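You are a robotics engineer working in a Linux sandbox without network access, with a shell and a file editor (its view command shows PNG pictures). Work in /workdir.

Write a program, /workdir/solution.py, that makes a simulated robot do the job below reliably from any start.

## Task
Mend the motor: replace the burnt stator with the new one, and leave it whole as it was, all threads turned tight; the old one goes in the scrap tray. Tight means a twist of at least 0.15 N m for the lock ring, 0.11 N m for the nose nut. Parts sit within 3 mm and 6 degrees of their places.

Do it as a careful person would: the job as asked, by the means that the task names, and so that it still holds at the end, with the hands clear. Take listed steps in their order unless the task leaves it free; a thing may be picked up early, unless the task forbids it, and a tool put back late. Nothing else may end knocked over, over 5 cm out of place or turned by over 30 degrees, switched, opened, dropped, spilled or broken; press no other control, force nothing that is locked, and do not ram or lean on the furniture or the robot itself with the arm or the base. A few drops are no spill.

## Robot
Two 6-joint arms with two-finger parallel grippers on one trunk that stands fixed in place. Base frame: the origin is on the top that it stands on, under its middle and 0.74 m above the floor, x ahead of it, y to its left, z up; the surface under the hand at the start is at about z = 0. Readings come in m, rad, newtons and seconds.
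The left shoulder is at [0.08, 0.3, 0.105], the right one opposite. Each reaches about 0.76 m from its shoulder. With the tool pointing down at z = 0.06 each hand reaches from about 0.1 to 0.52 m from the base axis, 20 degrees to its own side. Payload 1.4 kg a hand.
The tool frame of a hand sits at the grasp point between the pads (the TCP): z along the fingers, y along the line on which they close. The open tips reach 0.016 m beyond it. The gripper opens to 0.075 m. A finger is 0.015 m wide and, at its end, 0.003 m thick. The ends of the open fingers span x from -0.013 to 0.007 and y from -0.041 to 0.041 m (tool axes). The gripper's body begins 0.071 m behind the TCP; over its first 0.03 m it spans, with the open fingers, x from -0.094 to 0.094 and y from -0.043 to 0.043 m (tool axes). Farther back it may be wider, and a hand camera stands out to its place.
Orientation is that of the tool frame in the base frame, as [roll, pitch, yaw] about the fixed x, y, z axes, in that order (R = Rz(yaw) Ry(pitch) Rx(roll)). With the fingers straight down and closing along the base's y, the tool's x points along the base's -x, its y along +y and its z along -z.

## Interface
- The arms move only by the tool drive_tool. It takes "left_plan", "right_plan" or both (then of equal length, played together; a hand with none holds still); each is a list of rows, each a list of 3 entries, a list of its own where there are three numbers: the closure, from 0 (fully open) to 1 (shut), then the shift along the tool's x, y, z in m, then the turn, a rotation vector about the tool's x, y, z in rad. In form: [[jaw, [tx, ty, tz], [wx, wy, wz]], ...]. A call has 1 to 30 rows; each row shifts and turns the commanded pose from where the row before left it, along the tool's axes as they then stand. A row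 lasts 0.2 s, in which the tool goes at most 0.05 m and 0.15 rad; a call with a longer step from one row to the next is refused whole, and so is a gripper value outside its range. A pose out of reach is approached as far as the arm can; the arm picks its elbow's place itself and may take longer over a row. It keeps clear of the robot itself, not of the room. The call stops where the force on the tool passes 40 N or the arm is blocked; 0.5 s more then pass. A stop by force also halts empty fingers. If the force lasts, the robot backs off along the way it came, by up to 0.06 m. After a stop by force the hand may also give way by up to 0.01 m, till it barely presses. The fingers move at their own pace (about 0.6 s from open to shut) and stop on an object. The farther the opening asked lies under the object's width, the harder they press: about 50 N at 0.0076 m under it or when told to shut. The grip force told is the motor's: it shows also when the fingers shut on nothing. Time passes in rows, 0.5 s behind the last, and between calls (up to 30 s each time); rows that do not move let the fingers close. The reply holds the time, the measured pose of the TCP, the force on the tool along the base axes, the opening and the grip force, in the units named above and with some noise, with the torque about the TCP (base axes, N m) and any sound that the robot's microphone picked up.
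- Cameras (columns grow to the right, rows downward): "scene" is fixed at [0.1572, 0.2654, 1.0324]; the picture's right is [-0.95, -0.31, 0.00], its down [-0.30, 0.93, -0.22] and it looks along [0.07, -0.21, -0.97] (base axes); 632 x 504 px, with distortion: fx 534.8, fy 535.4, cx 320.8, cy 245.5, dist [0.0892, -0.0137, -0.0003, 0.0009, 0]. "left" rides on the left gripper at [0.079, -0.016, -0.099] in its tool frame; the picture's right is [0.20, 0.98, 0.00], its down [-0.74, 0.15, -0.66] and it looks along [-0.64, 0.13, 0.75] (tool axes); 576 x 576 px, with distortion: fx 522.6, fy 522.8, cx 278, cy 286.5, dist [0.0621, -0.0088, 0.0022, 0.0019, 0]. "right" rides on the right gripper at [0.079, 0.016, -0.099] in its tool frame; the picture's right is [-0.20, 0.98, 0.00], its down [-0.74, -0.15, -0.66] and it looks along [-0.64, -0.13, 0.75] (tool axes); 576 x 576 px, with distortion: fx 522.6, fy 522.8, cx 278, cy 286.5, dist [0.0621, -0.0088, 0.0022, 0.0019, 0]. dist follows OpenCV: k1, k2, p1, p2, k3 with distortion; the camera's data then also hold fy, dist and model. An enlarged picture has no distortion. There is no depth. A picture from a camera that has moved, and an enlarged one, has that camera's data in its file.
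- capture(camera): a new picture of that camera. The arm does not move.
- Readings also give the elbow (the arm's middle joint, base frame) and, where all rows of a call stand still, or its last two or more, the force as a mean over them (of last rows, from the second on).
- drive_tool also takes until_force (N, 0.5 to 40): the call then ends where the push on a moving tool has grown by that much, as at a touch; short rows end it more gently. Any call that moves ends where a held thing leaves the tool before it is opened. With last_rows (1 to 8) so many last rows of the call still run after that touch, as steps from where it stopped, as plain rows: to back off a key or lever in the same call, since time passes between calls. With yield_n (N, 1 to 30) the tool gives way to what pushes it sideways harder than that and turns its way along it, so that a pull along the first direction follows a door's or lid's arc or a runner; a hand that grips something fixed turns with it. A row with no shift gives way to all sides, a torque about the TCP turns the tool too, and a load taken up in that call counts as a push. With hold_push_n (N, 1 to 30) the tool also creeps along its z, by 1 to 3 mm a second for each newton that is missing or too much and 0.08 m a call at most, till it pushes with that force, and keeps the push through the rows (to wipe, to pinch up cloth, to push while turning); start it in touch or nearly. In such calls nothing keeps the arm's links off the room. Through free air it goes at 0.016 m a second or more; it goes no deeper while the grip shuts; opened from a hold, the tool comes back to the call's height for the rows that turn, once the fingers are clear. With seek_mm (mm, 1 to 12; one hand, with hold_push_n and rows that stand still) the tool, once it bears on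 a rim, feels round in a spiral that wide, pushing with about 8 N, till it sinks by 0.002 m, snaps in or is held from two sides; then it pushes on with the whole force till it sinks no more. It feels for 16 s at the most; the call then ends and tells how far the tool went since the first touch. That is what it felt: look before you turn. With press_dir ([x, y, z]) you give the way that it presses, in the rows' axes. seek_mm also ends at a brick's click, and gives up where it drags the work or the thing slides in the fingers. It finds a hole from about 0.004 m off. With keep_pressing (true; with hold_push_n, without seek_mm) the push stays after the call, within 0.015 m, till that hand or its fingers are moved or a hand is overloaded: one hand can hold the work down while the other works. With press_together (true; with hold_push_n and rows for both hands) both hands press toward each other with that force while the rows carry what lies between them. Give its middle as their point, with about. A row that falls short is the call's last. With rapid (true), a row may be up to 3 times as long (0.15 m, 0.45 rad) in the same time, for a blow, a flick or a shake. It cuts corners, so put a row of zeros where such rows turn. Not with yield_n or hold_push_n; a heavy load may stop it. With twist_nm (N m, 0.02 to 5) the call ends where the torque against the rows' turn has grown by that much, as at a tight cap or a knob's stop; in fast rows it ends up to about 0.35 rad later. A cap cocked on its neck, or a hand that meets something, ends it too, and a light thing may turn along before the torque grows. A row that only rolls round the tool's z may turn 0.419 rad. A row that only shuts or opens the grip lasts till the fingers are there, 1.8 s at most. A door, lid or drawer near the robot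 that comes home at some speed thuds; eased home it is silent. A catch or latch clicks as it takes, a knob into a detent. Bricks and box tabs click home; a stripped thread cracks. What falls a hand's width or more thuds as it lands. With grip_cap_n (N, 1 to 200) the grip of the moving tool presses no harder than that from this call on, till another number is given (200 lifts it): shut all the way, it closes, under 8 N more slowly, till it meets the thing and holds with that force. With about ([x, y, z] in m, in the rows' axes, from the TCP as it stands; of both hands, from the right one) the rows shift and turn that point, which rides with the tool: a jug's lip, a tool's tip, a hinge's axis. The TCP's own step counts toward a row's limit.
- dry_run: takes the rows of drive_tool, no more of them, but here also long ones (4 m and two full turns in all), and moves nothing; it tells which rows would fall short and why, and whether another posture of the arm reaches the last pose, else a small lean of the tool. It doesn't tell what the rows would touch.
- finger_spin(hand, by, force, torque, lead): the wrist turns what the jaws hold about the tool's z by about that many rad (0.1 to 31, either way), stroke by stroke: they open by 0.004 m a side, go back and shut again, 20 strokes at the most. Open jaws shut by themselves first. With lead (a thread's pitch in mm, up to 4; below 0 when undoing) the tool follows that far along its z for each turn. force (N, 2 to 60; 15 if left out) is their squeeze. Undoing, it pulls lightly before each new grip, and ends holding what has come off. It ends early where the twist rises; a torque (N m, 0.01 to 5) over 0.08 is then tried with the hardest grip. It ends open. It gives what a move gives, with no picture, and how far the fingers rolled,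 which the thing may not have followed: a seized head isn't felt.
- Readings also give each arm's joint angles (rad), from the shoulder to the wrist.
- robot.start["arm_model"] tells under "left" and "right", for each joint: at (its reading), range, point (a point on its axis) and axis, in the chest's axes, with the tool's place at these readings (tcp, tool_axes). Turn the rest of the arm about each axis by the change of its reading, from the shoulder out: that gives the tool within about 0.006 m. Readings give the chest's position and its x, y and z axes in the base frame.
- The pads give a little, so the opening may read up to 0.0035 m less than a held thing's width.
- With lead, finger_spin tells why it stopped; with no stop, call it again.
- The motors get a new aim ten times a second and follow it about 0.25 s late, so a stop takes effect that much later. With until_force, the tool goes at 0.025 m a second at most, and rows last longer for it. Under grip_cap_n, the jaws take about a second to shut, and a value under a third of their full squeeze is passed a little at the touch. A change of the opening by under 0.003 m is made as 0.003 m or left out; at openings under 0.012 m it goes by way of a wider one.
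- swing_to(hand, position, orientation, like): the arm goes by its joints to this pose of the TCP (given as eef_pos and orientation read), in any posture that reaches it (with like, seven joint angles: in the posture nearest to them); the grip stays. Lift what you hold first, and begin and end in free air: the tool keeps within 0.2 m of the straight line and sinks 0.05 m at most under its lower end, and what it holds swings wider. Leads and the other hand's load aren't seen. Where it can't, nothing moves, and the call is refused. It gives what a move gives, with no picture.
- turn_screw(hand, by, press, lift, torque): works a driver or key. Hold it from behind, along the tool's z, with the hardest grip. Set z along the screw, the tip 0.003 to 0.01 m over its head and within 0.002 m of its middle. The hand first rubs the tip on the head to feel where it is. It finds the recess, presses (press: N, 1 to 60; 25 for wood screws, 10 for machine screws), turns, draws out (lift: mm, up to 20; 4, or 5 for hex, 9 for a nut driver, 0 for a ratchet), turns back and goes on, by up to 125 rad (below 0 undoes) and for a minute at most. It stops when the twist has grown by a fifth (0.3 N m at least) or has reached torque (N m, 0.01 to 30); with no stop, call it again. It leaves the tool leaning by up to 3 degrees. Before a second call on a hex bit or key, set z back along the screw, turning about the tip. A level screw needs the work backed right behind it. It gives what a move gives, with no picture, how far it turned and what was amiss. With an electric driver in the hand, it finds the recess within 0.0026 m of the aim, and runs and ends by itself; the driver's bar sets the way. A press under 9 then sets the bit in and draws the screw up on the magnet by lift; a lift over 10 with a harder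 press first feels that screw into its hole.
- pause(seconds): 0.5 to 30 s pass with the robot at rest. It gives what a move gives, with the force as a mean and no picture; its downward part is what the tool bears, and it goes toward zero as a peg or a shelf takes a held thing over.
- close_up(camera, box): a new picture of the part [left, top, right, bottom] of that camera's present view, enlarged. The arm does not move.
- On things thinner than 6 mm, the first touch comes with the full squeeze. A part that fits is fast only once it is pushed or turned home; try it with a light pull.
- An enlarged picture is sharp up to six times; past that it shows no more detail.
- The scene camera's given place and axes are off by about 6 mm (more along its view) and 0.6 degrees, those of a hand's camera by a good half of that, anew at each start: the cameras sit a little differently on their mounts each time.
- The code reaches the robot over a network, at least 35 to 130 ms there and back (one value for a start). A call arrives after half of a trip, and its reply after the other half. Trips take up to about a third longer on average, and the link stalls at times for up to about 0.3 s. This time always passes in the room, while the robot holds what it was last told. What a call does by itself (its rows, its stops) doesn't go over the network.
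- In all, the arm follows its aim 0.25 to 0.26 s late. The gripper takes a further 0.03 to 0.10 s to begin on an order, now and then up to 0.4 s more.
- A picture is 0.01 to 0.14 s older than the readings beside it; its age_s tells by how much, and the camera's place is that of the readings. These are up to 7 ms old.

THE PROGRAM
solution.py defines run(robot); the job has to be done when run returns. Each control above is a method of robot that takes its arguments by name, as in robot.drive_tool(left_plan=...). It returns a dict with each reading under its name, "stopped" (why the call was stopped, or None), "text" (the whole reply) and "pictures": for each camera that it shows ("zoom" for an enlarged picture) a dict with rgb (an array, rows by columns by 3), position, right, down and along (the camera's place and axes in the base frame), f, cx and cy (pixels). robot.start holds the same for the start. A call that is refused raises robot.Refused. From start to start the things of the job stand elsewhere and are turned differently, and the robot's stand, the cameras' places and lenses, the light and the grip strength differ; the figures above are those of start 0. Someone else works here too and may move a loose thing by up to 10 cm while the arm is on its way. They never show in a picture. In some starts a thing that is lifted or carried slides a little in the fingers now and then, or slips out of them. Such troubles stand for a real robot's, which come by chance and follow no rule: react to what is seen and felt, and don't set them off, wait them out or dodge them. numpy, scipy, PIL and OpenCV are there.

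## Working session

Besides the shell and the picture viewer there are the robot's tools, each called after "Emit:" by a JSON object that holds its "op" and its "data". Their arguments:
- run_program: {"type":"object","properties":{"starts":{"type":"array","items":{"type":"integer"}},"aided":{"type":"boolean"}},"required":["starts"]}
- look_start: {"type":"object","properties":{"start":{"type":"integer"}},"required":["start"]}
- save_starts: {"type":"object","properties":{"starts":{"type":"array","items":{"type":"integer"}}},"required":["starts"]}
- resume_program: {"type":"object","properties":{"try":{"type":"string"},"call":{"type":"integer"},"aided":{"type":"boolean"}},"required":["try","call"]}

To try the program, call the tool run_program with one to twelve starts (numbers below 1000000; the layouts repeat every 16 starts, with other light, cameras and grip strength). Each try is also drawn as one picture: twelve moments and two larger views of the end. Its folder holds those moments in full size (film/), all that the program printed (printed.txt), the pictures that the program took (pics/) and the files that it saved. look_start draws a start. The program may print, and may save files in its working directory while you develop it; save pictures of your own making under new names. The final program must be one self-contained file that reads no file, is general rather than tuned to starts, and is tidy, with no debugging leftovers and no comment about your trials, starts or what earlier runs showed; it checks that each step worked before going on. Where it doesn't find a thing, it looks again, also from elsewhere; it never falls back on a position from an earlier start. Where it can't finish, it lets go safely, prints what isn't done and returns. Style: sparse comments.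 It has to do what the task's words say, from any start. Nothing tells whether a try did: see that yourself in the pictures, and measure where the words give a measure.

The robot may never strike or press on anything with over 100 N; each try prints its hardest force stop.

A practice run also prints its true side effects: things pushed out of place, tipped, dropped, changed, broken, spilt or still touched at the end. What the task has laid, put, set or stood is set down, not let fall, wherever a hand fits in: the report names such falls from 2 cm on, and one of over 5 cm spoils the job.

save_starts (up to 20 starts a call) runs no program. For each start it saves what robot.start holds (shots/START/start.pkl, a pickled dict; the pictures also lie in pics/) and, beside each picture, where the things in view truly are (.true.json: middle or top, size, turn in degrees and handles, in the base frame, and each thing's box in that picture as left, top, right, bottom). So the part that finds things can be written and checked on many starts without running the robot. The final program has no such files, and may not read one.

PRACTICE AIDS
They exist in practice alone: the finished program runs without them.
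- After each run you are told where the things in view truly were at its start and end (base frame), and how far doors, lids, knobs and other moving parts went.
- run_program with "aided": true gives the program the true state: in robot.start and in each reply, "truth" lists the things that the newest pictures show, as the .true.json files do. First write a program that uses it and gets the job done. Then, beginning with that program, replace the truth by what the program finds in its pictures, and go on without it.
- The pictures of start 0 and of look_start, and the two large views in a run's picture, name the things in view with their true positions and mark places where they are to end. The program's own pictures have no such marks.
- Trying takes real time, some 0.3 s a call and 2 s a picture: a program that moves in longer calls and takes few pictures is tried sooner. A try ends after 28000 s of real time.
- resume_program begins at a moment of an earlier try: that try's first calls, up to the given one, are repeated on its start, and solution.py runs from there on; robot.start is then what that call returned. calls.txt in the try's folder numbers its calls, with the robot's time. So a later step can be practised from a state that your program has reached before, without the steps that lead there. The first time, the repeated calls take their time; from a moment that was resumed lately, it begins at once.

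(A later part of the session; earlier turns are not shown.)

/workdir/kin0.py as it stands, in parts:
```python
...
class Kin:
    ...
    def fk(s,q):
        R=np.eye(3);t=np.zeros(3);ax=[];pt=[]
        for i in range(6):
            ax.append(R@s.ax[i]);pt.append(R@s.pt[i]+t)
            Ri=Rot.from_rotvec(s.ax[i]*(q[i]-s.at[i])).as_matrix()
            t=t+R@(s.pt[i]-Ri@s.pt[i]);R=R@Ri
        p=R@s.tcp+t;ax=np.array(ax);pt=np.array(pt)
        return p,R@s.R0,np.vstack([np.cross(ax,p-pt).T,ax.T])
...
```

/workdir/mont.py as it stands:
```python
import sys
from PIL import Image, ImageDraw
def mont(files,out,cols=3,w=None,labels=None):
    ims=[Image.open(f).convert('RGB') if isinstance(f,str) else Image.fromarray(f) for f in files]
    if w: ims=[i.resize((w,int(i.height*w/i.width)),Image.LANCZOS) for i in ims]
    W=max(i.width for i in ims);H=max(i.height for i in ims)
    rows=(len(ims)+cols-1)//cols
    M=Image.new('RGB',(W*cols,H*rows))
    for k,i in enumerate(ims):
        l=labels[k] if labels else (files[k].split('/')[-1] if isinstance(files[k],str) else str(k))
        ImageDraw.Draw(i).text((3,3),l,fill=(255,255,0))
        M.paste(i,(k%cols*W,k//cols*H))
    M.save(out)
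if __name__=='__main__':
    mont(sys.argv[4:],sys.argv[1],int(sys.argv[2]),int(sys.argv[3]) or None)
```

```bash
cd /workdir; python3 -c "
from mont import mont
import json,pickle
L=list(range(16,32))+[39,55,1007,999991]
mont(['shots/%d/pics/000_scene.png'%i for i in L],'tmp/s.png',5,380,[str(i) for i in L])
for i in L:
    t={x['name']:x for x in json.load(open('shots/%d/pics/000_scene.true.json'%i))['things']}
    c=json.load(open('shots/%d/pics/000_scene.json'%i))
    s=pickle.load(open('shots/%d/start.pkl'%i,'rb'))
    print(i,c['position'],[(n[:5],t[n].get('centre')[:2],t[n]['yaw']) for n in('new stator','long propeller','scrap tray','leaflet') if n in t],s['left_eef_pos'],s['right_eef_pos'])
"
cat > geo.py <<'E'
import numpy as np,json
def cam(f):
    c=json.load(open(f));return c
def back(c,u,v,z):
    d=np.array(c['along'])+np.array(c['right'])*(u-c['cx'])/c['f']+np.array(c['down'])*(v-c['cy'])/c.get('fy',c['f'])
    p=np.array(c['position']);return p+d*(z-p[2])/d[2]
c=cam('runs/002_start0/pics/004_zoom.json')
o=back(c,311,755-504,0.095)
a=np.radians(-135);M=np.array([[np.cos(a),np.sin(a)],[-np.sin(a),np.cos(a)]])
print(o)
for n,pts,z in(('screw',[(159,784),(428,654),(508,811),(236,945)],0.008),('corner',[(129,775),(440,626),(540,822),(225,976)],0.008),('tips',[(32,908),(601,635)],0.065),('text',[(288,913),(452,835)],0.008)):
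    print(n,[np.round(M@(back(c,u,v-504,z)-o)[:2]*1e3,1) for u,v in pts])
E
python3 geo.py
```

```text
16 [0.0306, -0.0527, 1.0128] [('new s', [0.19, 0.178], 155.0), ('long ', [0.325, 0.099], -135.0), ('scrap', [0.168, -0.098], -47.0), ('leafl', [0.558, -0.138], -121.0)] [0.398, 0.2963, 0.1205] [0.3041, -0.2975, 0.1258]
17 [0.2385, 0.2997, 1.0417] [('new s', [0.186, 0.123], 135.0), ('long ', [0.396, 0.17], -135.0), ('scrap', [0.326, -0.001], -147.0), ('leafl', [0.638, -0.055], -121.0)] [0.3963, 0.2966, 0.1166] [0.3969, -0.2966, 0.1217]
18 [0.2603, 1.1888, 0.9147] [('new s', [0.197, 0.255], 24.0), ('long ', [0.361, 0.205], -135.0), ('scrap', [0.291, 0.025], 115.0), ('leafl', [0.608, -0.011], -128.0)] [0.396, 0.2968, 0.1167] [0.3965, -0.2968, 0.1218]
19 [-0.0712, 0.3533, 1.3964] [('new s', [0.136, 0.209], -159.0), ('long ', [0.29, 0.134], -135.0), ('scrap', [0.244, -0.026], -126.0), ('leafl', [0.579, -0.016], -139.0)] [0.3955, 0.2966, 0.1166] [0.3958, -0.2961, 0.122]
20 [-0.171, 0.2573, 1.2886] [('new s', [0.454, 0.113], -35.0), ('long ', [0.325, 0.17], -135.0), ('scrap', [0.226, 0.024], -69.0), ('leafl', [0.602, -0.117], -135.0)] [0.3968, 0.2971, 0.1251] [0.301, -0.2966, 0.127]
21 [-0.3771, 0.0711, 0.687] [('new s', [0.122, 0.021], 151.0), ('long ', [0.361, 0.205], -135.0), ('scrap', [0.255, -0.014], -135.0), ('leafl', [0.611, 0.046], -148.0)] [0.3964, 0.2967, 0.1187] [0.3932, -0.2971, 0.1243]
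22 [0.0264, 0.2909, 0.987] [('new s', [0.269, 0.049], 134.0), ('long ', [0.255, 0.17], -135.0), ('scrap', [0.13, 0.092], 126.0), ('leafl', [0.568, 0.04], -120.0)] [0.3967, 0.2973, 0.1182] [0.3874, -0.2208, 0.1233]
23 [0.4251, 0.198, 0.9902] [('new s', [0.433, -0.046], 9.0), ('long ', [0.45, 0.09], -180.0), ('scrap', [0.22, 0.01], -180.0), ('leafl', [0.557, -0.281], -175.0)] [0.3974, 0.2964, 0.1253] [0.3119, -0.2965, 0.294]
24 [0.1541, 0.2011, 1.0027] [('new s', [0.188, 0.022], -106.0), ('long ', [0.325, 0.099], -135.0), ('scrap', [0.219, -0.12], -135.0), ('leafl', [0.579, -0.121], -137.0)] [0.3932, 0.2967, 0.1227] [0.3038, -0.2969, 0.1263]
25 [-0.4337, -0.356, 1.1936] [('new s', [0.399, 0.135], -145.0), ('long ', [0.29, 0.134], -135.0), ('scrap', [0.184, -0.085], -135.0), ('leafl', [0.464, -0.159], -123.0)] [0.3976, 0.2967, 0.1206] [0.2373, -0.4595, 0.1267]
26 [-0.6382, 0.0123, 0.884] [('new s', [0.332, 0.006], 94.0), ('long ', [0.29, 0.134], -135.0), ('scrap', [0.184, -0.085], -135.0), ('leafl', [0.528, -0.07], -147.0)] [0.3967, 0.2966, 0.1196] [0.3971, -0.2986, 0.1245]
27 [0.2422, 0.385, 0.9597] [('new s', [0.168, -0.03], -83.0), ('long ', [0.325, 0.099], -135.0), ('scrap', [0.219, -0.12], -135.0), ('leafl', [0.586, 0.026], -123.0)] [0.3965, 0.2967, 0.1165] [0.3959, -0.2963, 0.1222]
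28 [0.3519, 0.3408, 0.9491] [('new s', [0.437, 0.031], 36.0), ('long ', [0.361, 0.134], -135.0), ('scrap', [0.235, -0.044], -59.0), ('leafl', [0.598, -0.192], -134.0)] [0.3922, 0.2971, 0.118] [0.387, -0.2208, 0.1223]
29 [-0.0985, 0.1657, 1.0236] [('new s', [0.182, 0.245], 115.0), ('long ', [0.29, 0.205], -135.0), ('scrap', [0.184, -0.014], -135.0), ('leafl', [0.529, -0.014], -126.0)] [0.3964, 0.2964, 0.1207] [0.3041, -0.2967, 0.1259]
30 [-0.4618, 0.1331, 0.627] [('new s', [0.071, 0.055], 179.0), ('long ', [0.325, 0.17], -135.0), ('scrap', [0.219, -0.049], -135.0), ('leafl', [0.603, 0.03], -148.0)] [0.3978, 0.2967, 0.1089] [0.3973, -0.2969, 0.128]
31 [0.1846, 0.3604, 0.998] [('new s', [0.312, 0.191], 166.0), ('long ', [0.325, 0.099], -135.0), ('scrap', [0.243, -0.078], -147.0), ('leafl', [0.678, -0.096], -130.0)] [0.3943, 0.2968, 0.1176] [0.3966, -0.2967, 0.122]
39 [-0.094, 0.2915, 0.7572] [('new s', [0.433, -0.046], 9.0), ('long ', [0.45, 0.09], -180.0), ('scrap', [0.22, 0.01], -180.0), ('leafl', [0.557, -0.281], -175.0)] [0.397, 0.2962, 0.1252] [0.3121, -0.2967, 0.2937]
55 [0.5281, 0.304, 0.952] [('new s', [0.433, -0.046], 9.0), ('long ', [0.45, 0.09], -180.0), ('scrap', [0.22, 0.01], -180.0), ('leafl', [0.557, -0.281], -175.0)] [0.3973, 0.2963, 0.1253] [0.3122, -0.2968, 0.294]
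1007 [-0.3226, -0.2607, 0.62] [('new s', [0.312, 0.191], 166.0), ('long ', [0.325, 0.099], -135.0), ('scrap', [0.243, -0.078], -147.0), ('leafl', [0.678, -0.096], -130.0)] [0.3938, 0.2968, 0.1175] [0.3965, -0.2968, 0.1218]
999991 [0.3895, 0.2143, 0.9855] [('new s', [0.433, -0.046], 9.0), ('long ', [0.45, 0.09], -180.0), ('scrap', [0.22, 0.01], -180.0), ('leafl', [0.557, -0.281], -175.0)] [0.3973, 0.2963, 0.1253] [0.3122, -0.2968, 0.294]
[0.3283971 0.0945162 0.095    ]
screw [array([-64.3,  41. ]), array([65.5, 40. ]), array([ 65., -39.]), array([-64.7, -38. ])]
corner [array([-74.2,  50.6]), array([75.9, 49. ]), array([ 75.2, -49.6]), array([-74.6, -47.9])]
tips [array([-128.2,    2.1]), array([129.5,  -1.3])]
text [array([-39. , -35.7]), array([ 38.8, -37.4])]
```

View /workdir/tmp/s.png

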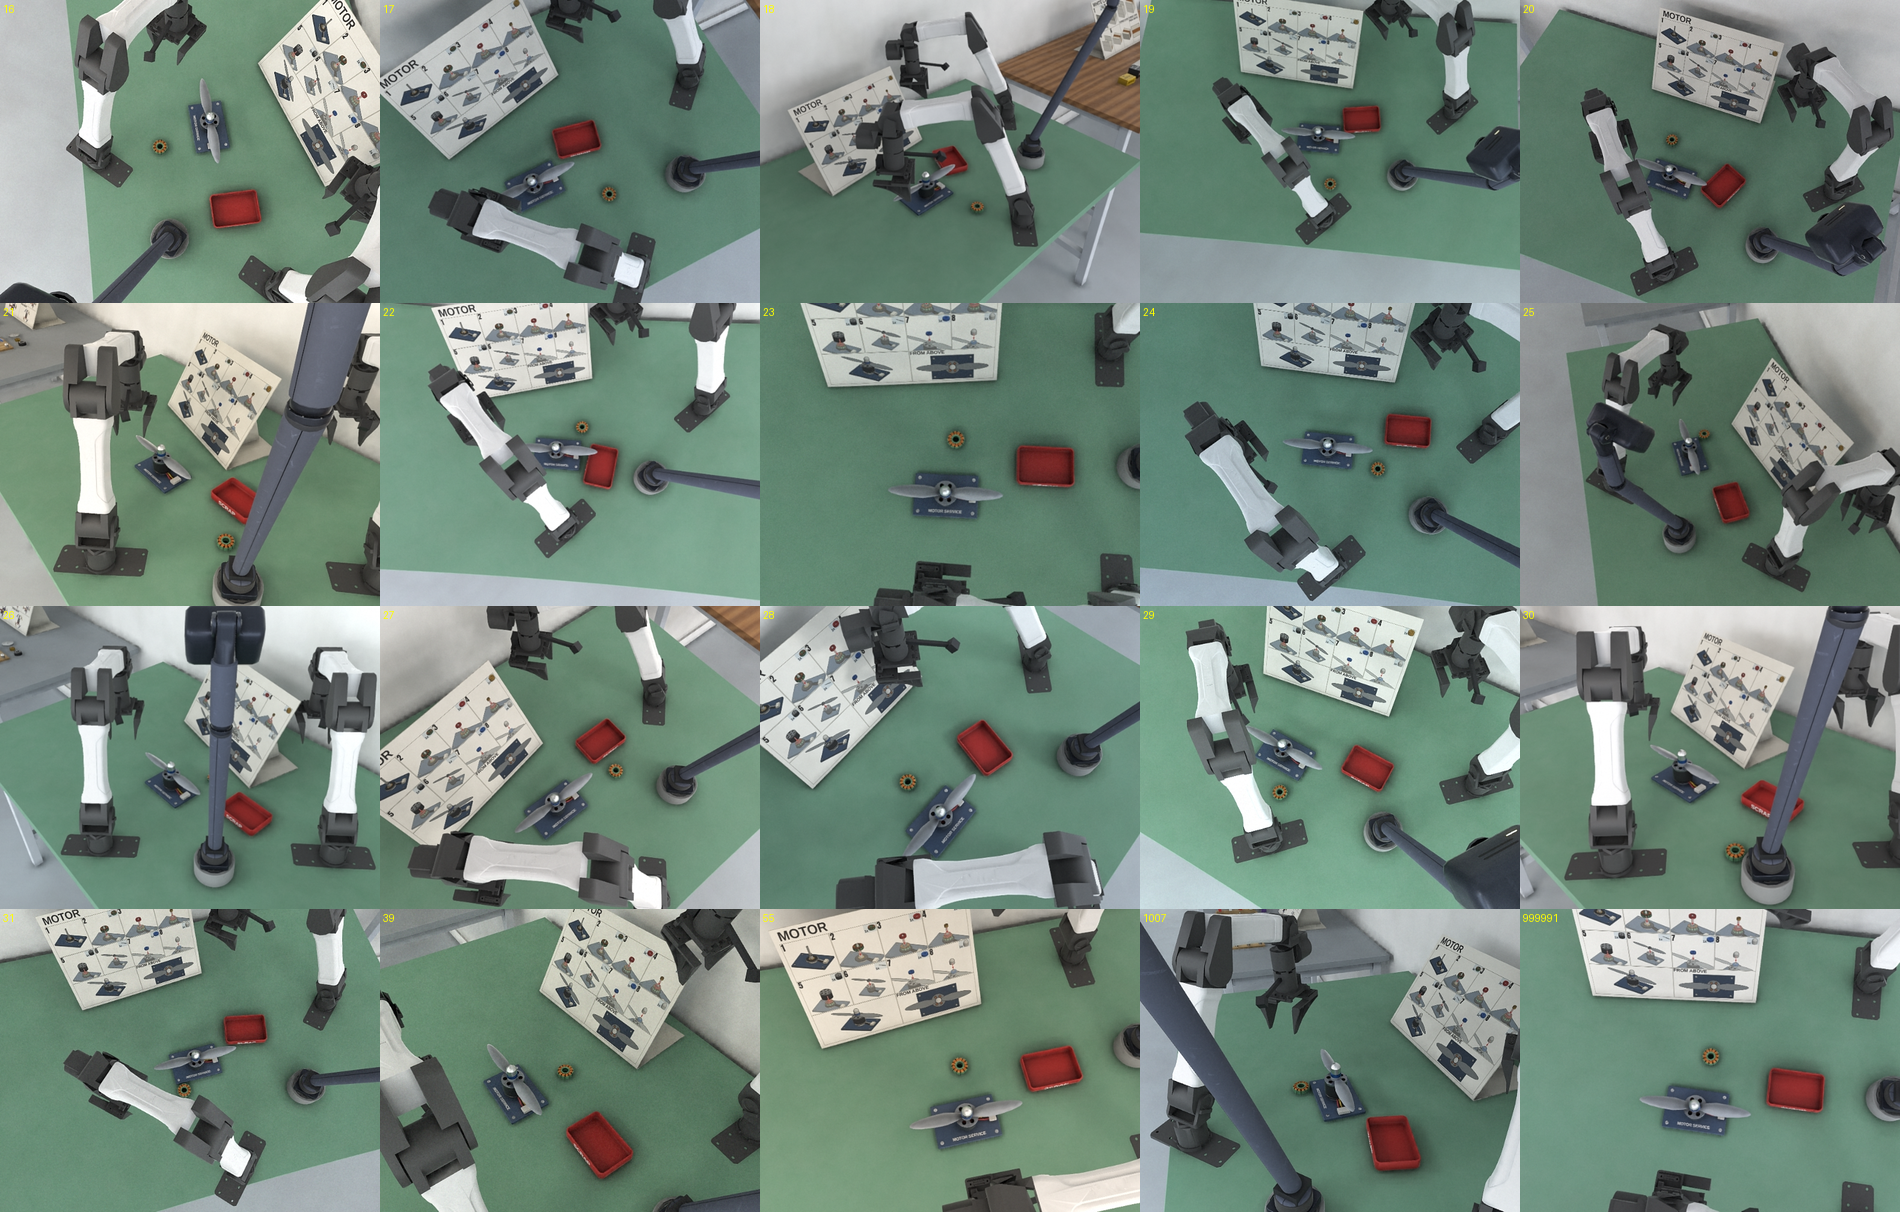

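```bash
cd /workdir; cat > solution.py <<'E'
import numpy as np, time, pickle
from scipy.spatial.transform import Rotation as Rot
def pose(r,h='left'):
    return np.array(r[h+'_eef_pos']),Rot.from_euler('xyz',r[h+'_orientation']).as_matrix()
def down(yaw,lean=0):
    return Rot.from_euler('z',yaw).as_matrix()@Rot.from_euler('y',-lean).as_matrix()@np.diag([-1.,1,-1])
def run(robot):
    r=robot.start
    log=[]
    def go(p,R,jaw=0,n=None,**k):
        nonlocal r
        p0,R0=pose(r)
        w=Rot.from_matrix(R0.T@R).as_rotvec()
        n=n or int(max(1,np.ceil(np.linalg.norm(p-p0)/0.03),np.ceil(np.linalg.norm(w)/0.14)))
        rows=[]
        for i in range(n):
            Ri=R0@Rot.from_rotvec(w*i/n).as_matrix()
            rows.append([jaw,list(Ri.T@(p-p0)/n),list(w/n)])
        r=robot.drive_tool(left_plan=rows,**k)
    def zoom(p,w=100):
        c=robot.start['pictures']['scene'];d=p-c['position']
        u=c['cx']+c['f']*(d@c['right'])/(d@c['along']);v=c['cy']+c['f']*(d@c['down'])/(d@c['along'])
        robot.close_up(camera='scene',box=[int(u-w/2),int(v-w*.4),int(u+w/2),int(v+w*.4)])
    p=np.array([0.2,0.08,0.05])
    go(np.array([0.25,0.28,0.13]),down(-0.3))
    go(p+[0,0,0.08],down(-1.0))
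    for yaw in(-0.1,-1.67):
      for jaw in(0,0.67,1):
        go(p,down(yaw),jaw);go(p,down(yaw),jaw,n=4)
        print(jaw,r['left_grip_width'],r['left_eef_pos'])
        zoom(p+[0,0,0.02],110)
        if yaw>-1:robot.capture(camera='left')
    go(p+[0,0,0.08],down(-1.0))
    go(np.array([0.27,0.195,0.14]),down(-0.45))
    robot.capture(camera='left')
    robot.close_up(camera='left',box=[80,0,280,200])
    robot.close_up(camera='left',box=[250,50,450,250])
E
```

```text
(no output)
```

Emit:
{"op": "run_program", "data": {"starts": [14]}}

```text
start 14: the program ran to its end; ended at 27 s after 28 calls; force stops 0; side effects: none; picture: runs/007_start14/film.png
truly, at the start (base frame, m): new stator middle [0.071, 0.055, 0.007], turned 179.0 degrees; rotor bell middle [0.325, 0.17, 0.041], turned -135.0 degrees; long propeller middle [0.325, 0.17, 0.065], turned -135.0 degrees; propeller washer middle [0.325, 0.17, 0.074], turned -135.0 degrees; nose nut middle [0.325, 0.17, 0.091], turned -135.0 degrees; scrap tray top [0.219, -0.049, 0.004], turned -135.0 degrees; scrap tray middle [0.219, -0.049, 0.013], turned -135.0 degrees; leaflet middle [0.603, 0.03, 0.133], turned -148.0 degrees
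truly, at the end (base frame, m): new stator middle [0.071, 0.055, 0.007], turned 179.0 degrees; rotor bell middle [0.325, 0.17, 0.041], turned -138.0 degrees; long propeller middle [0.325, 0.17, 0.065], turned -117.0 degrees; propeller washer middle [0.325, 0.17, 0.074], turned -117.0 degrees; lock ring middle [0.325, 0.17, 0.04], turned -135.0 degrees; nose nut middle [0.325, 0.17, 0.091], turned -135.0 degrees; burnt stator middle [0.325, 0.17, 0.029], turned -135.0 degrees; scrap tray top [0.219, -0.049, 0.004], turned -135.0 degrees; scrap tray middle [0.219, -0.049, 0.013], turned -135.0 degrees; leaflet middle [0.603, 0.03, 0.133], turned -148.0 degrees
0 0.075 [0.1999, 0.0799, 0.0491]
0.67 0.0244 [0.2005, 0.081, 0.0493]
1 0.0 [0.202, 0.0792, 0.0518]
0 0.075 [0.1995, 0.0798, 0.0499]
0.67 0.025 [0.2002, 0.0803, 0.0503]
1 0.0 [0.1997, 0.0798, 0.0492]
```

```bash
cd /workdir; d=$(ls -d runs/*|tail -1); python3 mont.py tmp/m.png 4 480 $(ls $d/pics/*.png | tail -n +4)
```

```text
(no output)
```

View /workdir/tmp/m.png

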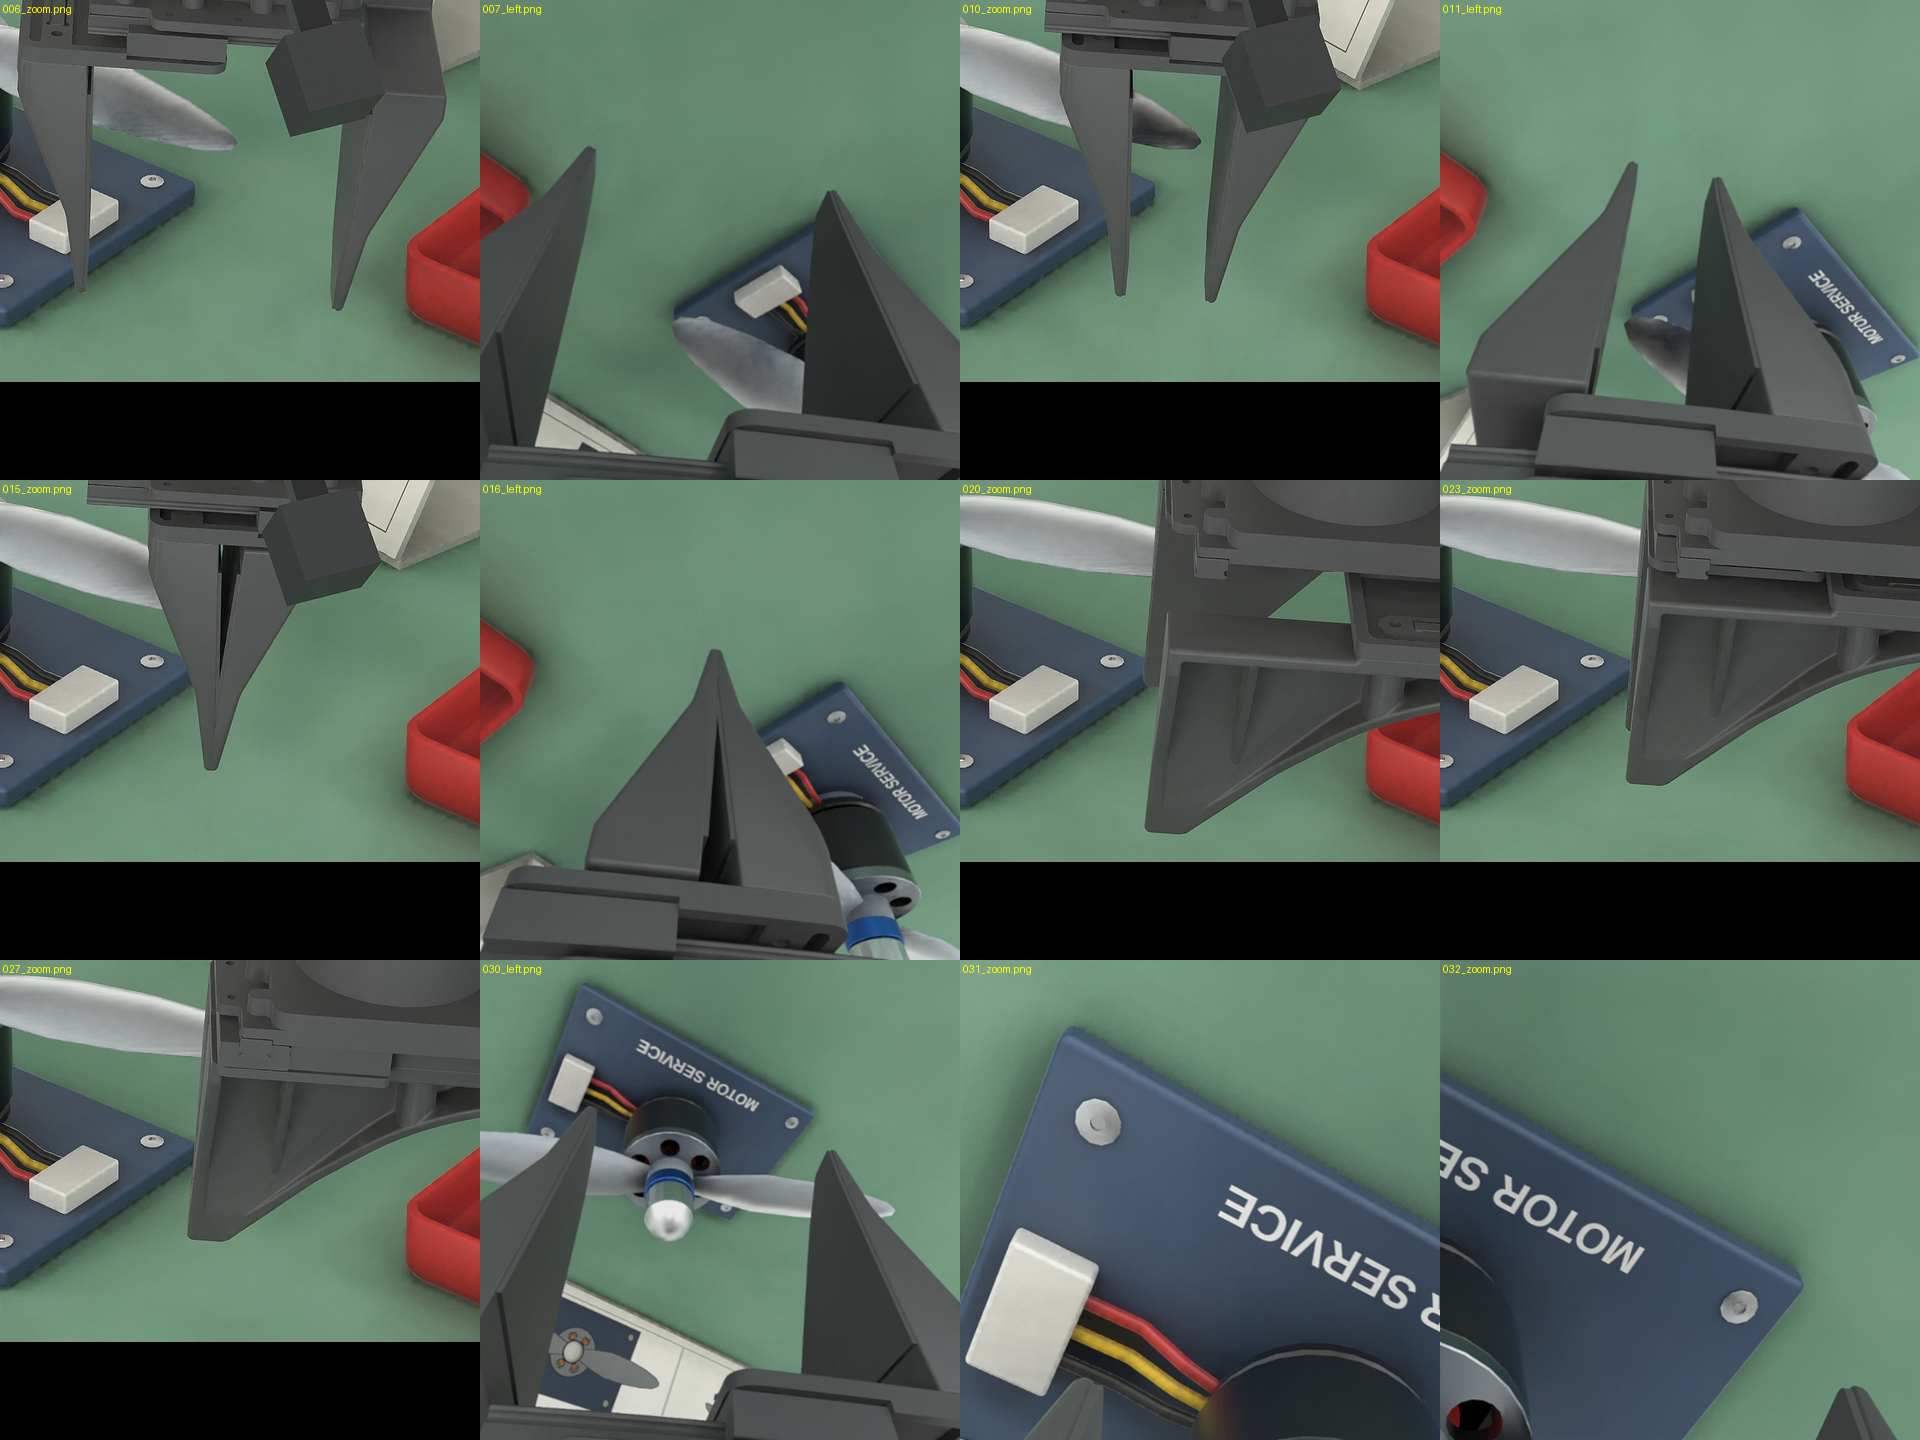

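```bash
cd /workdir; cat > v1.py <<'E'
import numpy as np,cv2,pickle
from scipy.spatial.transform import Rotation as Rot
from scipy.optimize import least_squares
from scipy import ndimage as ni
np.set_printoptions(linewidth=200,suppress=True,precision=2)
def rv(w): return cv2.Rodrigues(np.asarray(w,float))[0]
class View:
    def __init__(s,p):
        s.rgb=p['rgb'];s.f=np.array([p['f'],p.get('fy',p['f'])]);s.c=np.array([p['cx'],p['cy']]);s.k=np.array(p.get('dist',[0]*5),float)
        s.p=np.array(p['position'],float);s.R=Rot.from_matrix(np.array([p['right'],p['down'],p['along']]).T).as_matrix()
        a=s.rgb.astype(np.float32)+4
        s.gb=(a[...,1]-a[...,2])/(a[...,1]+a[...,2]);s.rg=(a[...,0]-a[...,1])/(a[...,0]+a[...,1]);s.L=a.mean(2)
    def px(s,X,p=None,R=None):
        Y=(X-(s.p if p is None else p))@(s.R if R is None else R);x=Y[...,0]/Y[...,2];y=Y[...,1]/Y[...,2];r=x*x+y*y;k=s.k
        g=1+r*(k[0]+r*(k[1]+r*k[4]))
        return np.stack([x*g+2*k[2]*x*y+k[3]*(r+2*x*x),y*g+k[2]*(r+2*y*y)+2*k[3]*x*y],-1)*s.f+s.c
def samp(im,uv): return ni.map_coordinates(im,[uv[...,1],uv[...,0]],order=1,cval=np.nan)
def outline(cam,g):
    a,b,h,r=g[:4];P=[];T=[];N=[]
    for n,t,d,l in(((1,0),(0,1),a,b),((-1,0),(0,1),a,b),((0,1),(1,0),b,a),((0,-1),(1,0),b,a)):
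        n=np.r_[n,0.];t=np.r_[t,0.]
        c=n*(d-r)+[0,0,r if cam@n>d-r else h-r]
        v=c-cam;v-=t*(v@t);m=np.cross(t,v);m/=np.linalg.norm(m);m*=np.sign(m@n)
        for u in np.linspace(-1,1,int(l/0.0015))*(l/abs(l))*(l-0.006) if False else np.linspace(-1,1,33 if d==a else 49)*(l-0.006):
            P.append(c+m*r+t*u);T.append(t);N.append(m)
    return np.array(P),np.array(T),np.array(N)
def measure(v,p,R,g,w):
    P,T,N=outline(p,g);u=v.px(P,p,R);t=v.px(P+T*1e-3,p,R)-u;n=np.stack([t[:,1],-t[:,0]],1);n/=np.linalg.norm(n,axis=1)[:,None]
    n*=np.sign(((v.px(P+N*1e-3,p,R)-u)*n).sum(1))[:,None]
    s=np.arange(-w-5,w+5.01,0.5);pts=u[:,None]+n[:,None]*s[:,None]
    a=v.rgb.astype(np.float32)
    gb=samp(v.gb,pts);rg=samp(v.rg,pts);D=samp(a[...,1]-a[...,2],pts)
    out=[]
    for i in range(len(P)):
        k=np.where((gb[i,9:-11]<0)&(gb[i,10:-10]>=0))[0]+9
        k=[j for j in k if np.mean(gb[i,j-9:j-4])<-0.06 and np.mean(gb[i,j+5:j+10])>0.05 and np.mean(rg[i,j+5:j+10])<-0.07]
        if not k:continue
        j=min(k,key=lambda j:abs(s[j]));lo=D[i,j-8:j-4].mean();hi=D[i,j+5:j+9].mean()
        x=s[j+5]-0.25-0.5*np.sum((D[i,j-4:j+5]-lo)/(hi-lo))
        if np.isfinite(x):out.append((i,*(u[i]+n[i]*x),*n[i]))
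    E=np.array(out).reshape(-1,5)
    S=[]
    for i,X in enumerate(screws(g)):
        c=v.px(X,p,R);rad=0.004*v.f[0]/np.linalg.norm(X-p);W=int(rad+w+4);x0,y0=int(c[0])-W,int(c[1])-W
        if x0<0 or y0<0 or x0+2*W>=a.shape[1] or y0+2*W>=a.shape[0]:continue
        r=a[y0:y0+2*W,x0:x0+2*W,0];bg=np.percentile(r,30);m=ni.binary_fill_holes(r>bg+0.4*(r.max()-bg));lab,n_=ni.label(m)
        for j in range(1,n_+1):
            mm=lab==j;ring=ni.binary_dilation(mm,iterations=4)&~ni.binary_dilation(mm,iterations=2)
            if 0.4<mm.sum()/(np.pi*rad**2)<1.3 and (v.gb[y0:y0+2*W,x0:x0+2*W][ring]<-0.06).mean()>0.97 and not(mm[0].any() or mm[-1].any() or mm[:,0].any() or mm[:,-1].any()):
                wt=np.clip((r-bg)/(0.6*(r[mm].mean()-bg)),0,1)*ni.binary_dilation(mm,iterations=1);wt[ni.binary_erosion(mm)]=1
                yy,xx=ni.center_of_mass(wt);S.append((i,x0+xx,y0+yy));break
    return E,np.array(S).reshape(-1,3)
def screws(g): return np.array([[sx*g[4],sy*g[5],g[6]] for sx in(-1,1) for sy in(-1,1)])
def resid(v,p,R,g,E,S):
    P,_,_=outline(p,g)
    return ((v.px(P[E[:,0].astype(int)],p,R)-E[:,1:3])*E[:,3:]).sum(1),(v.px(screws(g)[S[:,0].astype(int)],p,R)-S[:,1:]).ravel()
def fit(v,p,R,g,ws=(45,20,8,4,4)):
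    p0,R0=p,R;x=np.zeros(6);piv=np.array([0,0,0.1])
    def ap(x):
        D=rv(x[3:]);return piv+D@(p0-piv)+x[:3],D@R0
    for w in ws:
        E,S=measure(v,*ap(x),g,w)
        def f(x):
            a,b=resid(v,*ap(x),g,E,S);return np.r_[a,b*3,x[:3]/0.02,x[3:]/0.08]
        x=least_squares(f,x,loss='soft_l1' if w>5 else 'cauchy',f_scale=w/6,x_scale=[1e-3]*3+[1e-2]*3).x
    return *ap(x),E,S
if __name__=='__main__':
    g=np.array([0.075,0.05,0.008,0.0015,0.065,0.04,0.009])
    allv=[]
    for run in('005_start0','005_start4'):
        am,m,log=pickle.load(open('runs/%s/log.pkl'%run,'rb'));M=Rot.from_euler('z',-135,degrees=True).as_matrix()
        for r,q in log:
            v=View(q);p0=M.T@(v.p-m);R0=M.T@v.R
            p,R,E,S=fit(v,p0,R0,g);a,b=resid(v,p,R,g,E,S)
            tp=np.array(r['left_eef_pos']);D=M@R@v.R.T;tt=M@p+m+D@(tp-v.p)
            print(len(E),len(S),'%.2f %.2f'%(a.std(),np.sqrt((b**2).mean()) if len(b) else 0),'dp',(tt-tp)*1e3,'dr',np.degrees(Rot.from_matrix(D).as_rotvec()),r['left_joint angles'])
            allv.append((v,p,R,E,S,r,M,m,am))
    pickle.dump([(None,)+a[1:]+(a[0].p,a[0].R,a[0].f,a[0].c,a[0].k) for a in allv],open('tmp/allv.pkl','wb'))
    sel=[a for a in allv if len(a[3])>60]
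    def f(x):
        gg=g.copy();gg[[1,2,3,4,5,6]]+=x[:6];o=[]
        for i,(v,p,R,E,S,*_) in enumerate(sel):
            y=x[6+6*i:12+6*i];a,b=resid(v,p+y[:3],rv(y[3:])@R,gg,E,S);o+=[a,b*3]
        return np.concatenate(o)
    x=least_squares(f,np.zeros(6+6*len(sel)),loss='soft_l1',f_scale=0.5,x_scale=1e-3,max_nfev=8).x
    print(len(sel),(g[1:]+x[:6])*1e3,np.median(abs(f(x))),np.median(abs(f(x*0))))
E
time python3 v1.py
```

```text
98 2 0.12 1.75 dp [ 5.88  3.65 -3.43] dr [ 2.56  1.05 -0.95] [0.649, 0.134, 0.0, 1.602, 1.405, 1.569, -0.005]
78 1 0.12 1.96 dp [ 6.39  3.56 -3.2 ] dr [ 2.41  0.77 -0.96] [0.651, 0.274, 0.0, 1.47, 1.395, 1.574, 0.002]
55 0 0.09 0.00 dp [ 6.99  6.37 -3.02] dr [ 1.49  1.02 -1.41] [0.649, 0.412, 0.0, 1.328, 1.403, 1.569, 0.0]
95 1 0.12 1.47 dp [ 7.14  9.09 -3.15] dr [ 2.66  1.52 -1.08] [0.7, 0.157, 0.0, 1.574, 1.41, 1.571, 0.752]
82 1 0.12 1.68 dp [ 6.11  7.28 -3.35] dr [ 2.54  1.66 -1.32] [0.632, 0.264, 0.0, 1.485, 1.388, 1.573, 0.684]
90 1 0.11 1.33 dp [ 5.92  6.59 -3.35] dr [ 2.35  1.62 -1.3 ] [0.572, 0.37, 0.0, 1.384, 1.386, 1.573, 0.623]
125 2 0.15 1.18 dp [ 4.35 11.71 -5.4 ] dr [ 2.69  1.51 -1.05] [0.73, 0.223, 0.0, 1.497, 1.424, 1.571, 1.485]
91 2 0.09 1.34 dp [ 3.19 10.61 -4.2 ] dr [ 2.28  1.88 -1.33] [0.621, 0.241, 0.0, 1.525, 1.382, 1.571, 1.37]
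81 1 0.09 1.58 dp [ 2.06  9.74 -4.19] dr [ 2.09  1.94 -1.36] [0.522, 0.276, 0.0, 1.513, 1.353, 1.573, 1.276]
81 1 0.19 1.31 dp [-9.38 15.32 -8.18] dr [-4.25 -4.46 -1.21] [0.595, 0.157, 0.0, 1.58, 1.407, 1.571, -0.756]
79 0 0.13 0.00 dp [ 3.6   2.56 -3.48] dr [ 1.72  0.75 -1.11] [0.67, 0.262, 0.0, 1.491, 1.393, 1.571, -0.679]
59 0 0.12 0.00 dp [ 3.93  2.48 -3.42] dr [ 2.07  0.59 -1.02] [0.73, 0.372, 0.0, 1.379, 1.389, 1.569, -0.618]
120 2 0.14 1.68 dp [-0.45 -2.11 -4.18] dr [ 1.67  1.36 -1.29] [0.572, 0.222, 0.0, 1.503, 1.421, 1.571, -1.482]
88 2 0.12 1.62 dp [ 0.71  0.73 -3.72] dr [ 2.04  1.26 -1.03] [0.679, 0.234, 0.0, 1.529, 1.379, 1.571, -1.368]
87 0 0.10 0.00 dp [ 0.56  2.12 -4.5 ] dr [ 1.99  0.78 -1.03] [0.78, 0.274, 0.0, 1.515, 1.353, 1.571, -1.272]
97 1 0.15 1.61 dp [ 5.46  3.36 -3.14] dr [ 2.41  1.1  -1.33] [0.651, 0.131, 0.0, 1.606, 1.408, 1.573, 0.003]
80 1 0.11 1.94 dp [ 5.25  3.43 -3.21] dr [ 2.56  1.04 -1.32] [0.651, 0.267, 0.0, 1.48, 1.391, 1.569, 0.0]
53 0 0.09 0.00 dp [ 6.32  5.51 -3.28] dr [ 1.64  0.92 -1.46] [0.648, 0.41, 0.0, 1.328, 1.398, 1.571, 0.0]
99 2 0.13 1.60 dp [-3.    1.05  1.91] dr [ 0.65 -0.31 -4.45] [0.463, -0.005, 0.0, 1.754, 1.4, 1.571, 0.003]
82 1 0.13 1.73 dp [-3.57  0.44  2.22] dr [ 0.74 -0.28 -4.69] [0.459, 0.119, 0.0, 1.662, 1.36, 1.576, 0.007]
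59 0 0.12 0.00 dp [-2.77  1.6   2.33] dr [ 0.54 -0.37 -4.63] [0.454, 0.265, 0.0, 1.524, 1.351, 1.571, -0.007]
117 1 0.15 1.38 dp [-3.67 -1.37  2.78] dr [ 1.03  0.21 -4.53] [0.515, 0.012, 0.0, 1.738, 1.393, 1.567, 0.757]
97 1 0.14 1.76 dp [-3.91 -2.14  2.83] dr [ 0.91  0.46 -4.77] [0.436, 0.124, 0.0, 1.658, 1.365, 1.571, 0.681]
95 0 0.09 0.00 dp [-4.27 -0.87  2.7 ] dr [ 0.53  0.05 -4.73] [0.372, 0.223, 0.0, 1.576, 1.34, 1.573, 0.611]
135 1 0.18 1.30 dp [-4.09 -3.5   1.22] dr [ 0.85 -0.14 -4.51] [0.543, 0.079, 0.0, 1.665, 1.401, 1.569, 1.489]
104 1 0.14 1.40 dp [-5.51 -3.78  2.22] dr [ 0.52 -0.12 -4.77] [0.424, 0.091, 0.0, 1.689, 1.361, 1.571, 1.372]
92 1 0.12 1.61 dp [-4.65 -3.88  2.75] dr [ 0.5   0.15 -4.77] [0.312, 0.129, 0.0, 1.691, 1.321, 1.573, 1.257]
92 2 0.38 1.67 dp [-4.52 10.31 -1.75] dr [-3.   -2.24 -4.92] [0.396, 0.01, 0.0, 1.738, 1.393, 1.571, -0.766]
80 0 0.14 0.00 dp [-0.05  2.72  2.37] dr [ 0.24 -0.14 -4.6 ] [0.476, 0.115, 0.0, 1.663, 1.363, 1.571, -0.682]
46 0 0.11 0.00 dp [-0.37  1.82  2.48] dr [ 0.61 -0.53 -4.34] [0.545, 0.227, 0.0, 1.571, 1.342, 1.569, -0.611]
95 0 0.13 0.00 dp [ 1.44 -0.46  3.28] dr [ 0.2  -0.04 -4.79] [0.367, 0.075, 0.0, 1.667, 1.398, 1.571, -1.487]
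77 0 0.13 0.00 dp [2.15 1.28 2.76] dr [ 0.23 -0.1  -4.45] [0.485, 0.096, 0.0, 1.686, 1.365, 1.569, -1.372]
81 0 0.14 0.00 dp [2.05 1.25 2.05] dr [ 0.36 -0.29 -4.48] [0.6, 0.133, 0.0, 1.688, 1.316, 1.569, -1.253]
100 2 0.13 1.73 dp [-3.34 -0.03  1.95] dr [ 0.59 -0.38 -4.75] [0.457, -0.014, 0.0, 1.763, 1.398, 1.573, 0.003]
79 1 0.13 1.64 dp [-3.19  0.99  2.44] dr [ 0.74 -0.22 -4.63] [0.456, 0.12, 0.0, 1.655, 1.363, 1.571, 0.002]
52 0 0.11 0.00 dp [-2.91  1.77  2.36] dr [ 0.35 -0.3  -4.79] [0.456, 0.257, 0.0, 1.536, 1.344, 1.571, 0.002]
30 [50.12  7.16  1.66 64.1  39.16  8.24] 0.08522685083649789 0.09032839653546576
real	0m38.399s
user	0m39.726s
sys	0m0.324s
```

```bash
cd /workdir; cat > c1.py <<'E'
from v1 import *
from kin0 import Kin,J
g=np.array([0.075,0.05,0.007,0.0015,0.064,0.039,0.0081])
for run in('005_start0','005_start4'):
    am,m,log=pickle.load(open('runs/%s/log.pkl'%run,'rb'));M=Rot.from_euler('z',-135,degrees=True).as_matrix();k=Kin(am['left'])
    D=[]
    for r,q in log:
        v=View(q);p0=M.T@(v.p-m);R0=M.T@v.R
        p,R,E,S=fit(v,p0,R0,g);p,R,E,S=fit(v,p,R,g,(4,4));a,b=resid(v,p,R,g,E,S)
        tp=np.array(r['left_eef_pos']);tR=Rot.from_euler('xyz',r['left_orientation']).as_matrix()
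        qq=np.array(r['left_joint angles'])[J]
        def f1(y):
            a,b=resid(v,p+y[:3],rv(y[3:])@R,g,E,S);return np.r_[a,b*2]
        Jm=np.array([(f1(e*1e-6)-f1(e*0))/1e-6 for e in np.eye(6)]).T
        D.append((v,p,R,E,S,qq,tp,tR,a,b,Jm))
    print(np.mean([d[7].T@(d[0].p-d[6]) for d in D],0)*1e3,np.std([d[7].T@(d[0].p-d[6]) for d in D],0)*1e3,np.std([Rot.from_matrix(d[7].T@d[0].R).as_rotvec() for d in D],0)*57)
    def pred(x,d):
        v,qq=d[0],d[5]
        a,A,_=k.fk(qq);b,B,_=k.fk(qq+x[:6]);T=B@A.T
        R=T@v.R;p=b+T@(v.p-a)
        p=p+T@d[7]@x[6:9];R=R@rv(x[9:12])
        MM=M@rv([0,0,x[14]])
        return MM.T@(p-m-[x[12],x[13],0]),MM.T@R
    def err(x,d):
        p,R=pred(x,d);return np.r_[p-d[1],Rot.from_matrix(R@d[2].T).as_rotvec()]
    def f(x):
        o=[]
        for d in D:
            C=np.linalg.inv(d[10].T@d[10]/0.4**2+1e-3*np.eye(6))+np.diag([.0004**2]*3+[.002**2]*3)
            o.append(np.linalg.solve(np.linalg.cholesky(C),err(x,d)))
        return np.r_[np.concatenate(o),x[:6]/0.04,x[6:9]/0.003,x[9:12]/0.006,x[12:14]/0.0005,x[14]/0.001]
    x=least_squares(f,np.zeros(15),x_scale=1e-2,loss='soft_l1').x
    print('dq deg',np.degrees(x[:6]),'cam',x[6:9]*1e3,np.degrees(x[9:12]),x[12:]*1e3)
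    for d in D:
        e=err(x,d);lever=np.array([0,0,0.09])-d[1]
        print(len(d[3]),len(d[4]),'%.2f %.2f'%(d[8].std(),np.sqrt((d[9]**2).mean()) if len(d[9]) else 0),M@(e[:3]+np.cross(e[3:],lever))*1e3,M@np.degrees(e[3:]),np.degrees(np.sqrt(np.diag(np.linalg.inv(d[10].T@d[10]/0.3**2+1e-3*np.eye(6)))[3:])))
E
python3 c1.py
```

```text
[ 78.5 -16.  -98.7] [0.54 0.68 0.24] [0.06 0.08 0.1 ]
dq deg [-0.05  0.26  1.45  0.59  0.6  -1.15] cam [-5.33 -0.13 -1.64] [-0.18  0.41  0.4 ] [-6.06  0.28  0.15]
98 2 0.13 0.19 [-0.08 -0.36  0.42] [ 0.12  0.07 -0.11] [0.18 0.12 0.05]
78 1 0.12 0.01 [-0.29  1.54  0.19] [-0.65  0.47 -0.26] [0.14 0.26 0.06]
55 0 0.09 0.00 [-0.95 -0.52 -0.28] [ 0.17 -0.    0.03] [0.63 0.64 0.36]
95 1 0.12 0.05 [-0.14 -1.07  0.32] [-0.15  0.23 -0.12] [0.14 0.15 0.03]
82 1 0.13 0.18 [ 0.5   0.7  -0.16] [-0.06  0.09  0.16] [0.16 0.12 0.04]
90 1 0.10 0.30 [-0.33  0.71 -0.4 ] [ 0.16 -0.03  0.15] [0.12 0.15 0.06]
126 2 0.14 0.18 [-0.41 -0.9   0.29] [-0.14  0.04 -0.09] [0.08 0.04 0.02]
91 2 0.10 0.16 [ 0.16  0.44 -0.46] [ 0.05 -0.04  0.17] [0.09 0.1  0.03]
81 1 0.09 0.27 [ 0.58  0.98 -0.4 ] [-0.04  0.11  0.2 ] [0.11 0.14 0.04]
81 1 0.18 0.69 [ 8.75 -9.25 -7.29] [5.76 5.33 0.04] [0.13 0.11 0.05]
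79 0 0.13 0.00 [-0.28 -0.48  0.05] [-0.07 -0.04 -0.07] [0.29 0.45 0.09]
58 0 0.12 0.00 [-0.21 -0.62  0.06] [-0.13 -0.01 -0.1 ] [0.16 0.21 0.11]
120 2 0.13 0.29 [0.64 2.19 0.33] [-0.32 -0.05  0.13] [0.11 0.07 0.02]
90 2 0.13 0.24 [ 0.19 -0.38  0.2 ] [-0.16  0.06 -0.14] [0.12 0.1  0.03]
87 0 0.10 0.00 [-0.16 -0.8   0.47] [-0.29 -0.05 -0.11] [0.15 0.14 0.05]
97 1 0.14 0.19 [1.03 1.25 0.32] [-0.19  0.18  0.11] [0.2  0.17 0.06]
80 1 0.12 0.04 [1.29 1.49 0.27] [-0.64  0.3   0.08] [0.21 0.24 0.06]
54 0 0.09 0.00 [-0.36 -0.19 -0.09] [0.26 0.05 0.18] [0.77 0.73 0.41]
[ 78.47 -16.46 -98.74] [0.35 0.61 0.14] [0.04 0.06 0.05]
dq deg [ 0.44 -0.02  0.22 -0.05  0.29 -4.07] cam [ 3.75 -2.34 -1.61] [-0.25  0.13  0.27] [-0.43  0.81 -0.29]
101 2 0.51 0.25 [-0.26 -0.52  0.12] [ 0.34  0.08 -0.07] [0.14 0.12 0.05]
81 1 0.15 0.06 [0.6  1.85 0.68] [-0.82  0.21 -0.05] [0.22 0.3  0.07]
59 0 0.12 0.00 [-0.65 -0.26  0.05] [-0.19  0.01 -0.04] [0.26 0.34 0.19]
117 1 0.14 0.09 [-0.41 -0.35  0.12] [-0.15 -0.04 -0.09] [0.14 0.08 0.03]
97 1 0.13 0.10 [ 0.36  0.68 -0.14] [-0.1  -0.1   0.11] [0.14 0.1  0.03]
95 0 0.09 0.00 [-0.19 -0.24 -0.58] [ 0.15 -0.14  0.11] [0.13 0.14 0.04]
135 1 0.17 0.15 [-0.74 -0.41  0.48] [-0.17  0.11 -0.14] [0.1  0.05 0.02]
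104 1 0.13 0.11 [ 0.53  0.49 -0.19] [0.07 0.06 0.12] [0.1  0.07 0.03]
92 1 0.12 0.15 [ 0.34  0.36 -0.74] [ 0.1  -0.02  0.13] [0.12 0.13 0.04]
92 2 0.36 0.16 [ 2.93 -3.36 -1.55] [2.35 1.78 0.01] [0.09 0.12 0.05]
81 0 0.14 0.00 [-0.7  -0.17  0.14] [-0.22 -0.33 -0.06] [0.38 0.35 0.09]
47 0 0.11 0.00 [ 0.06 -0.31 -0.17] [-0.27  0.42 -0.37] [0.62 0.41 0.24]
96 0 0.13 0.00 [ 1.06  1.29 -0.37] [-0.05 -0.1   0.16] [0.2  0.13 0.04]
78 0 0.13 0.00 [-0.22 -0.39 -0.1 ] [-0.18 -0.1  -0.17] [0.29 0.17 0.04]
81 0 0.14 0.00 [-0.46 -0.33  0.33] [-0.31 -0.01 -0.14] [0.15 0.15 0.06]
102 2 0.52 0.08 [0.17 1.36 0.07] [0.22 0.17 0.19] [0.13 0.12 0.05]
79 1 0.14 0.06 [0.84 1.7  0.81] [-1.05  0.47 -0.19] [0.23 0.32 0.08]
52 0 0.11 0.00 [-0.46  0.45  0.02] [-0.36 -0.07 -0.02] [0.23 0.31 0.17]
```

```bash
cd /workdir; cat > solution.py <<'E'
import numpy as np, time, pickle
from scipy.spatial.transform import Rotation as Rot
def pose(r,h='left'):
    return np.array(r[h+'_eef_pos']),Rot.from_euler('xyz',r[h+'_orientation']).as_matrix()
def down(yaw,lean=0):
    return Rot.from_euler('z',yaw).as_matrix()@Rot.from_euler('y',-lean).as_matrix()@np.diag([-1.,1,-1])
def run(robot):
    r=robot.start
    log=[]
    C=list(pose(r))
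    def go(p,R,jaw=0,n=None,**k):
        nonlocal r
        p0,R0=C
        w=Rot.from_matrix(R0.T@R).as_rotvec()
        n=n or int(max(1,np.ceil(np.linalg.norm(p-p0)/0.03),np.ceil(np.linalg.norm(w)/0.14)))
        rows=[]
        for i in range(n):
            Ri=R0@Rot.from_rotvec(w*i/n).as_matrix()
            rows.append([jaw,list(Ri.T@(p-p0)/n),list(w/n)])
        r=robot.drive_tool(left_plan=rows,**k);C[:]=p,R
    def shot():
        q=robot.capture(camera='left')['pictures']['left']
        log.append(({k:v for k,v in r.items() if k not in('pictures','text','truth')},q,list(C)))
    m=np.array([t['centre'] for t in r['truth'] if t['name']=='nose nut'][0]);m[2]=0
    az=np.arctan2(m[1]-0.3,m[0]-0.06)
    go(pose(r)[0]+[-0.03,0,0.02],pose(r)[1])
    yaw=az+1.4;u=np.array([np.cos(yaw),np.sin(yaw),0]);p=m-0.07*u+[0,0,0.14]
    go(p,down(yaw));shot()
    a=np.array([np.cos(az),np.sin(az),0]);b=np.cross([0,0,1],a)
    for d in(a,b,np.array([0,0,1])):
        for s in(2,4,6,5,4,3,2,0,-2,-1,0):
            go(p+d*s*1e-3,down(yaw));shot()
    for s in(2,4,3,2,0,-2,0):
        go(p,down(yaw+s*0.0175));shot()
    for s in(2,4,3,2,0,-2,0):
        go(p,Rot.from_rotvec(a*s*0.0175).as_matrix()@down(yaw));shot()
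    pickle.dump((robot.start['arm_model'],m,log),open('log.pkl','wb'))
E
```

```text
(no output)
```

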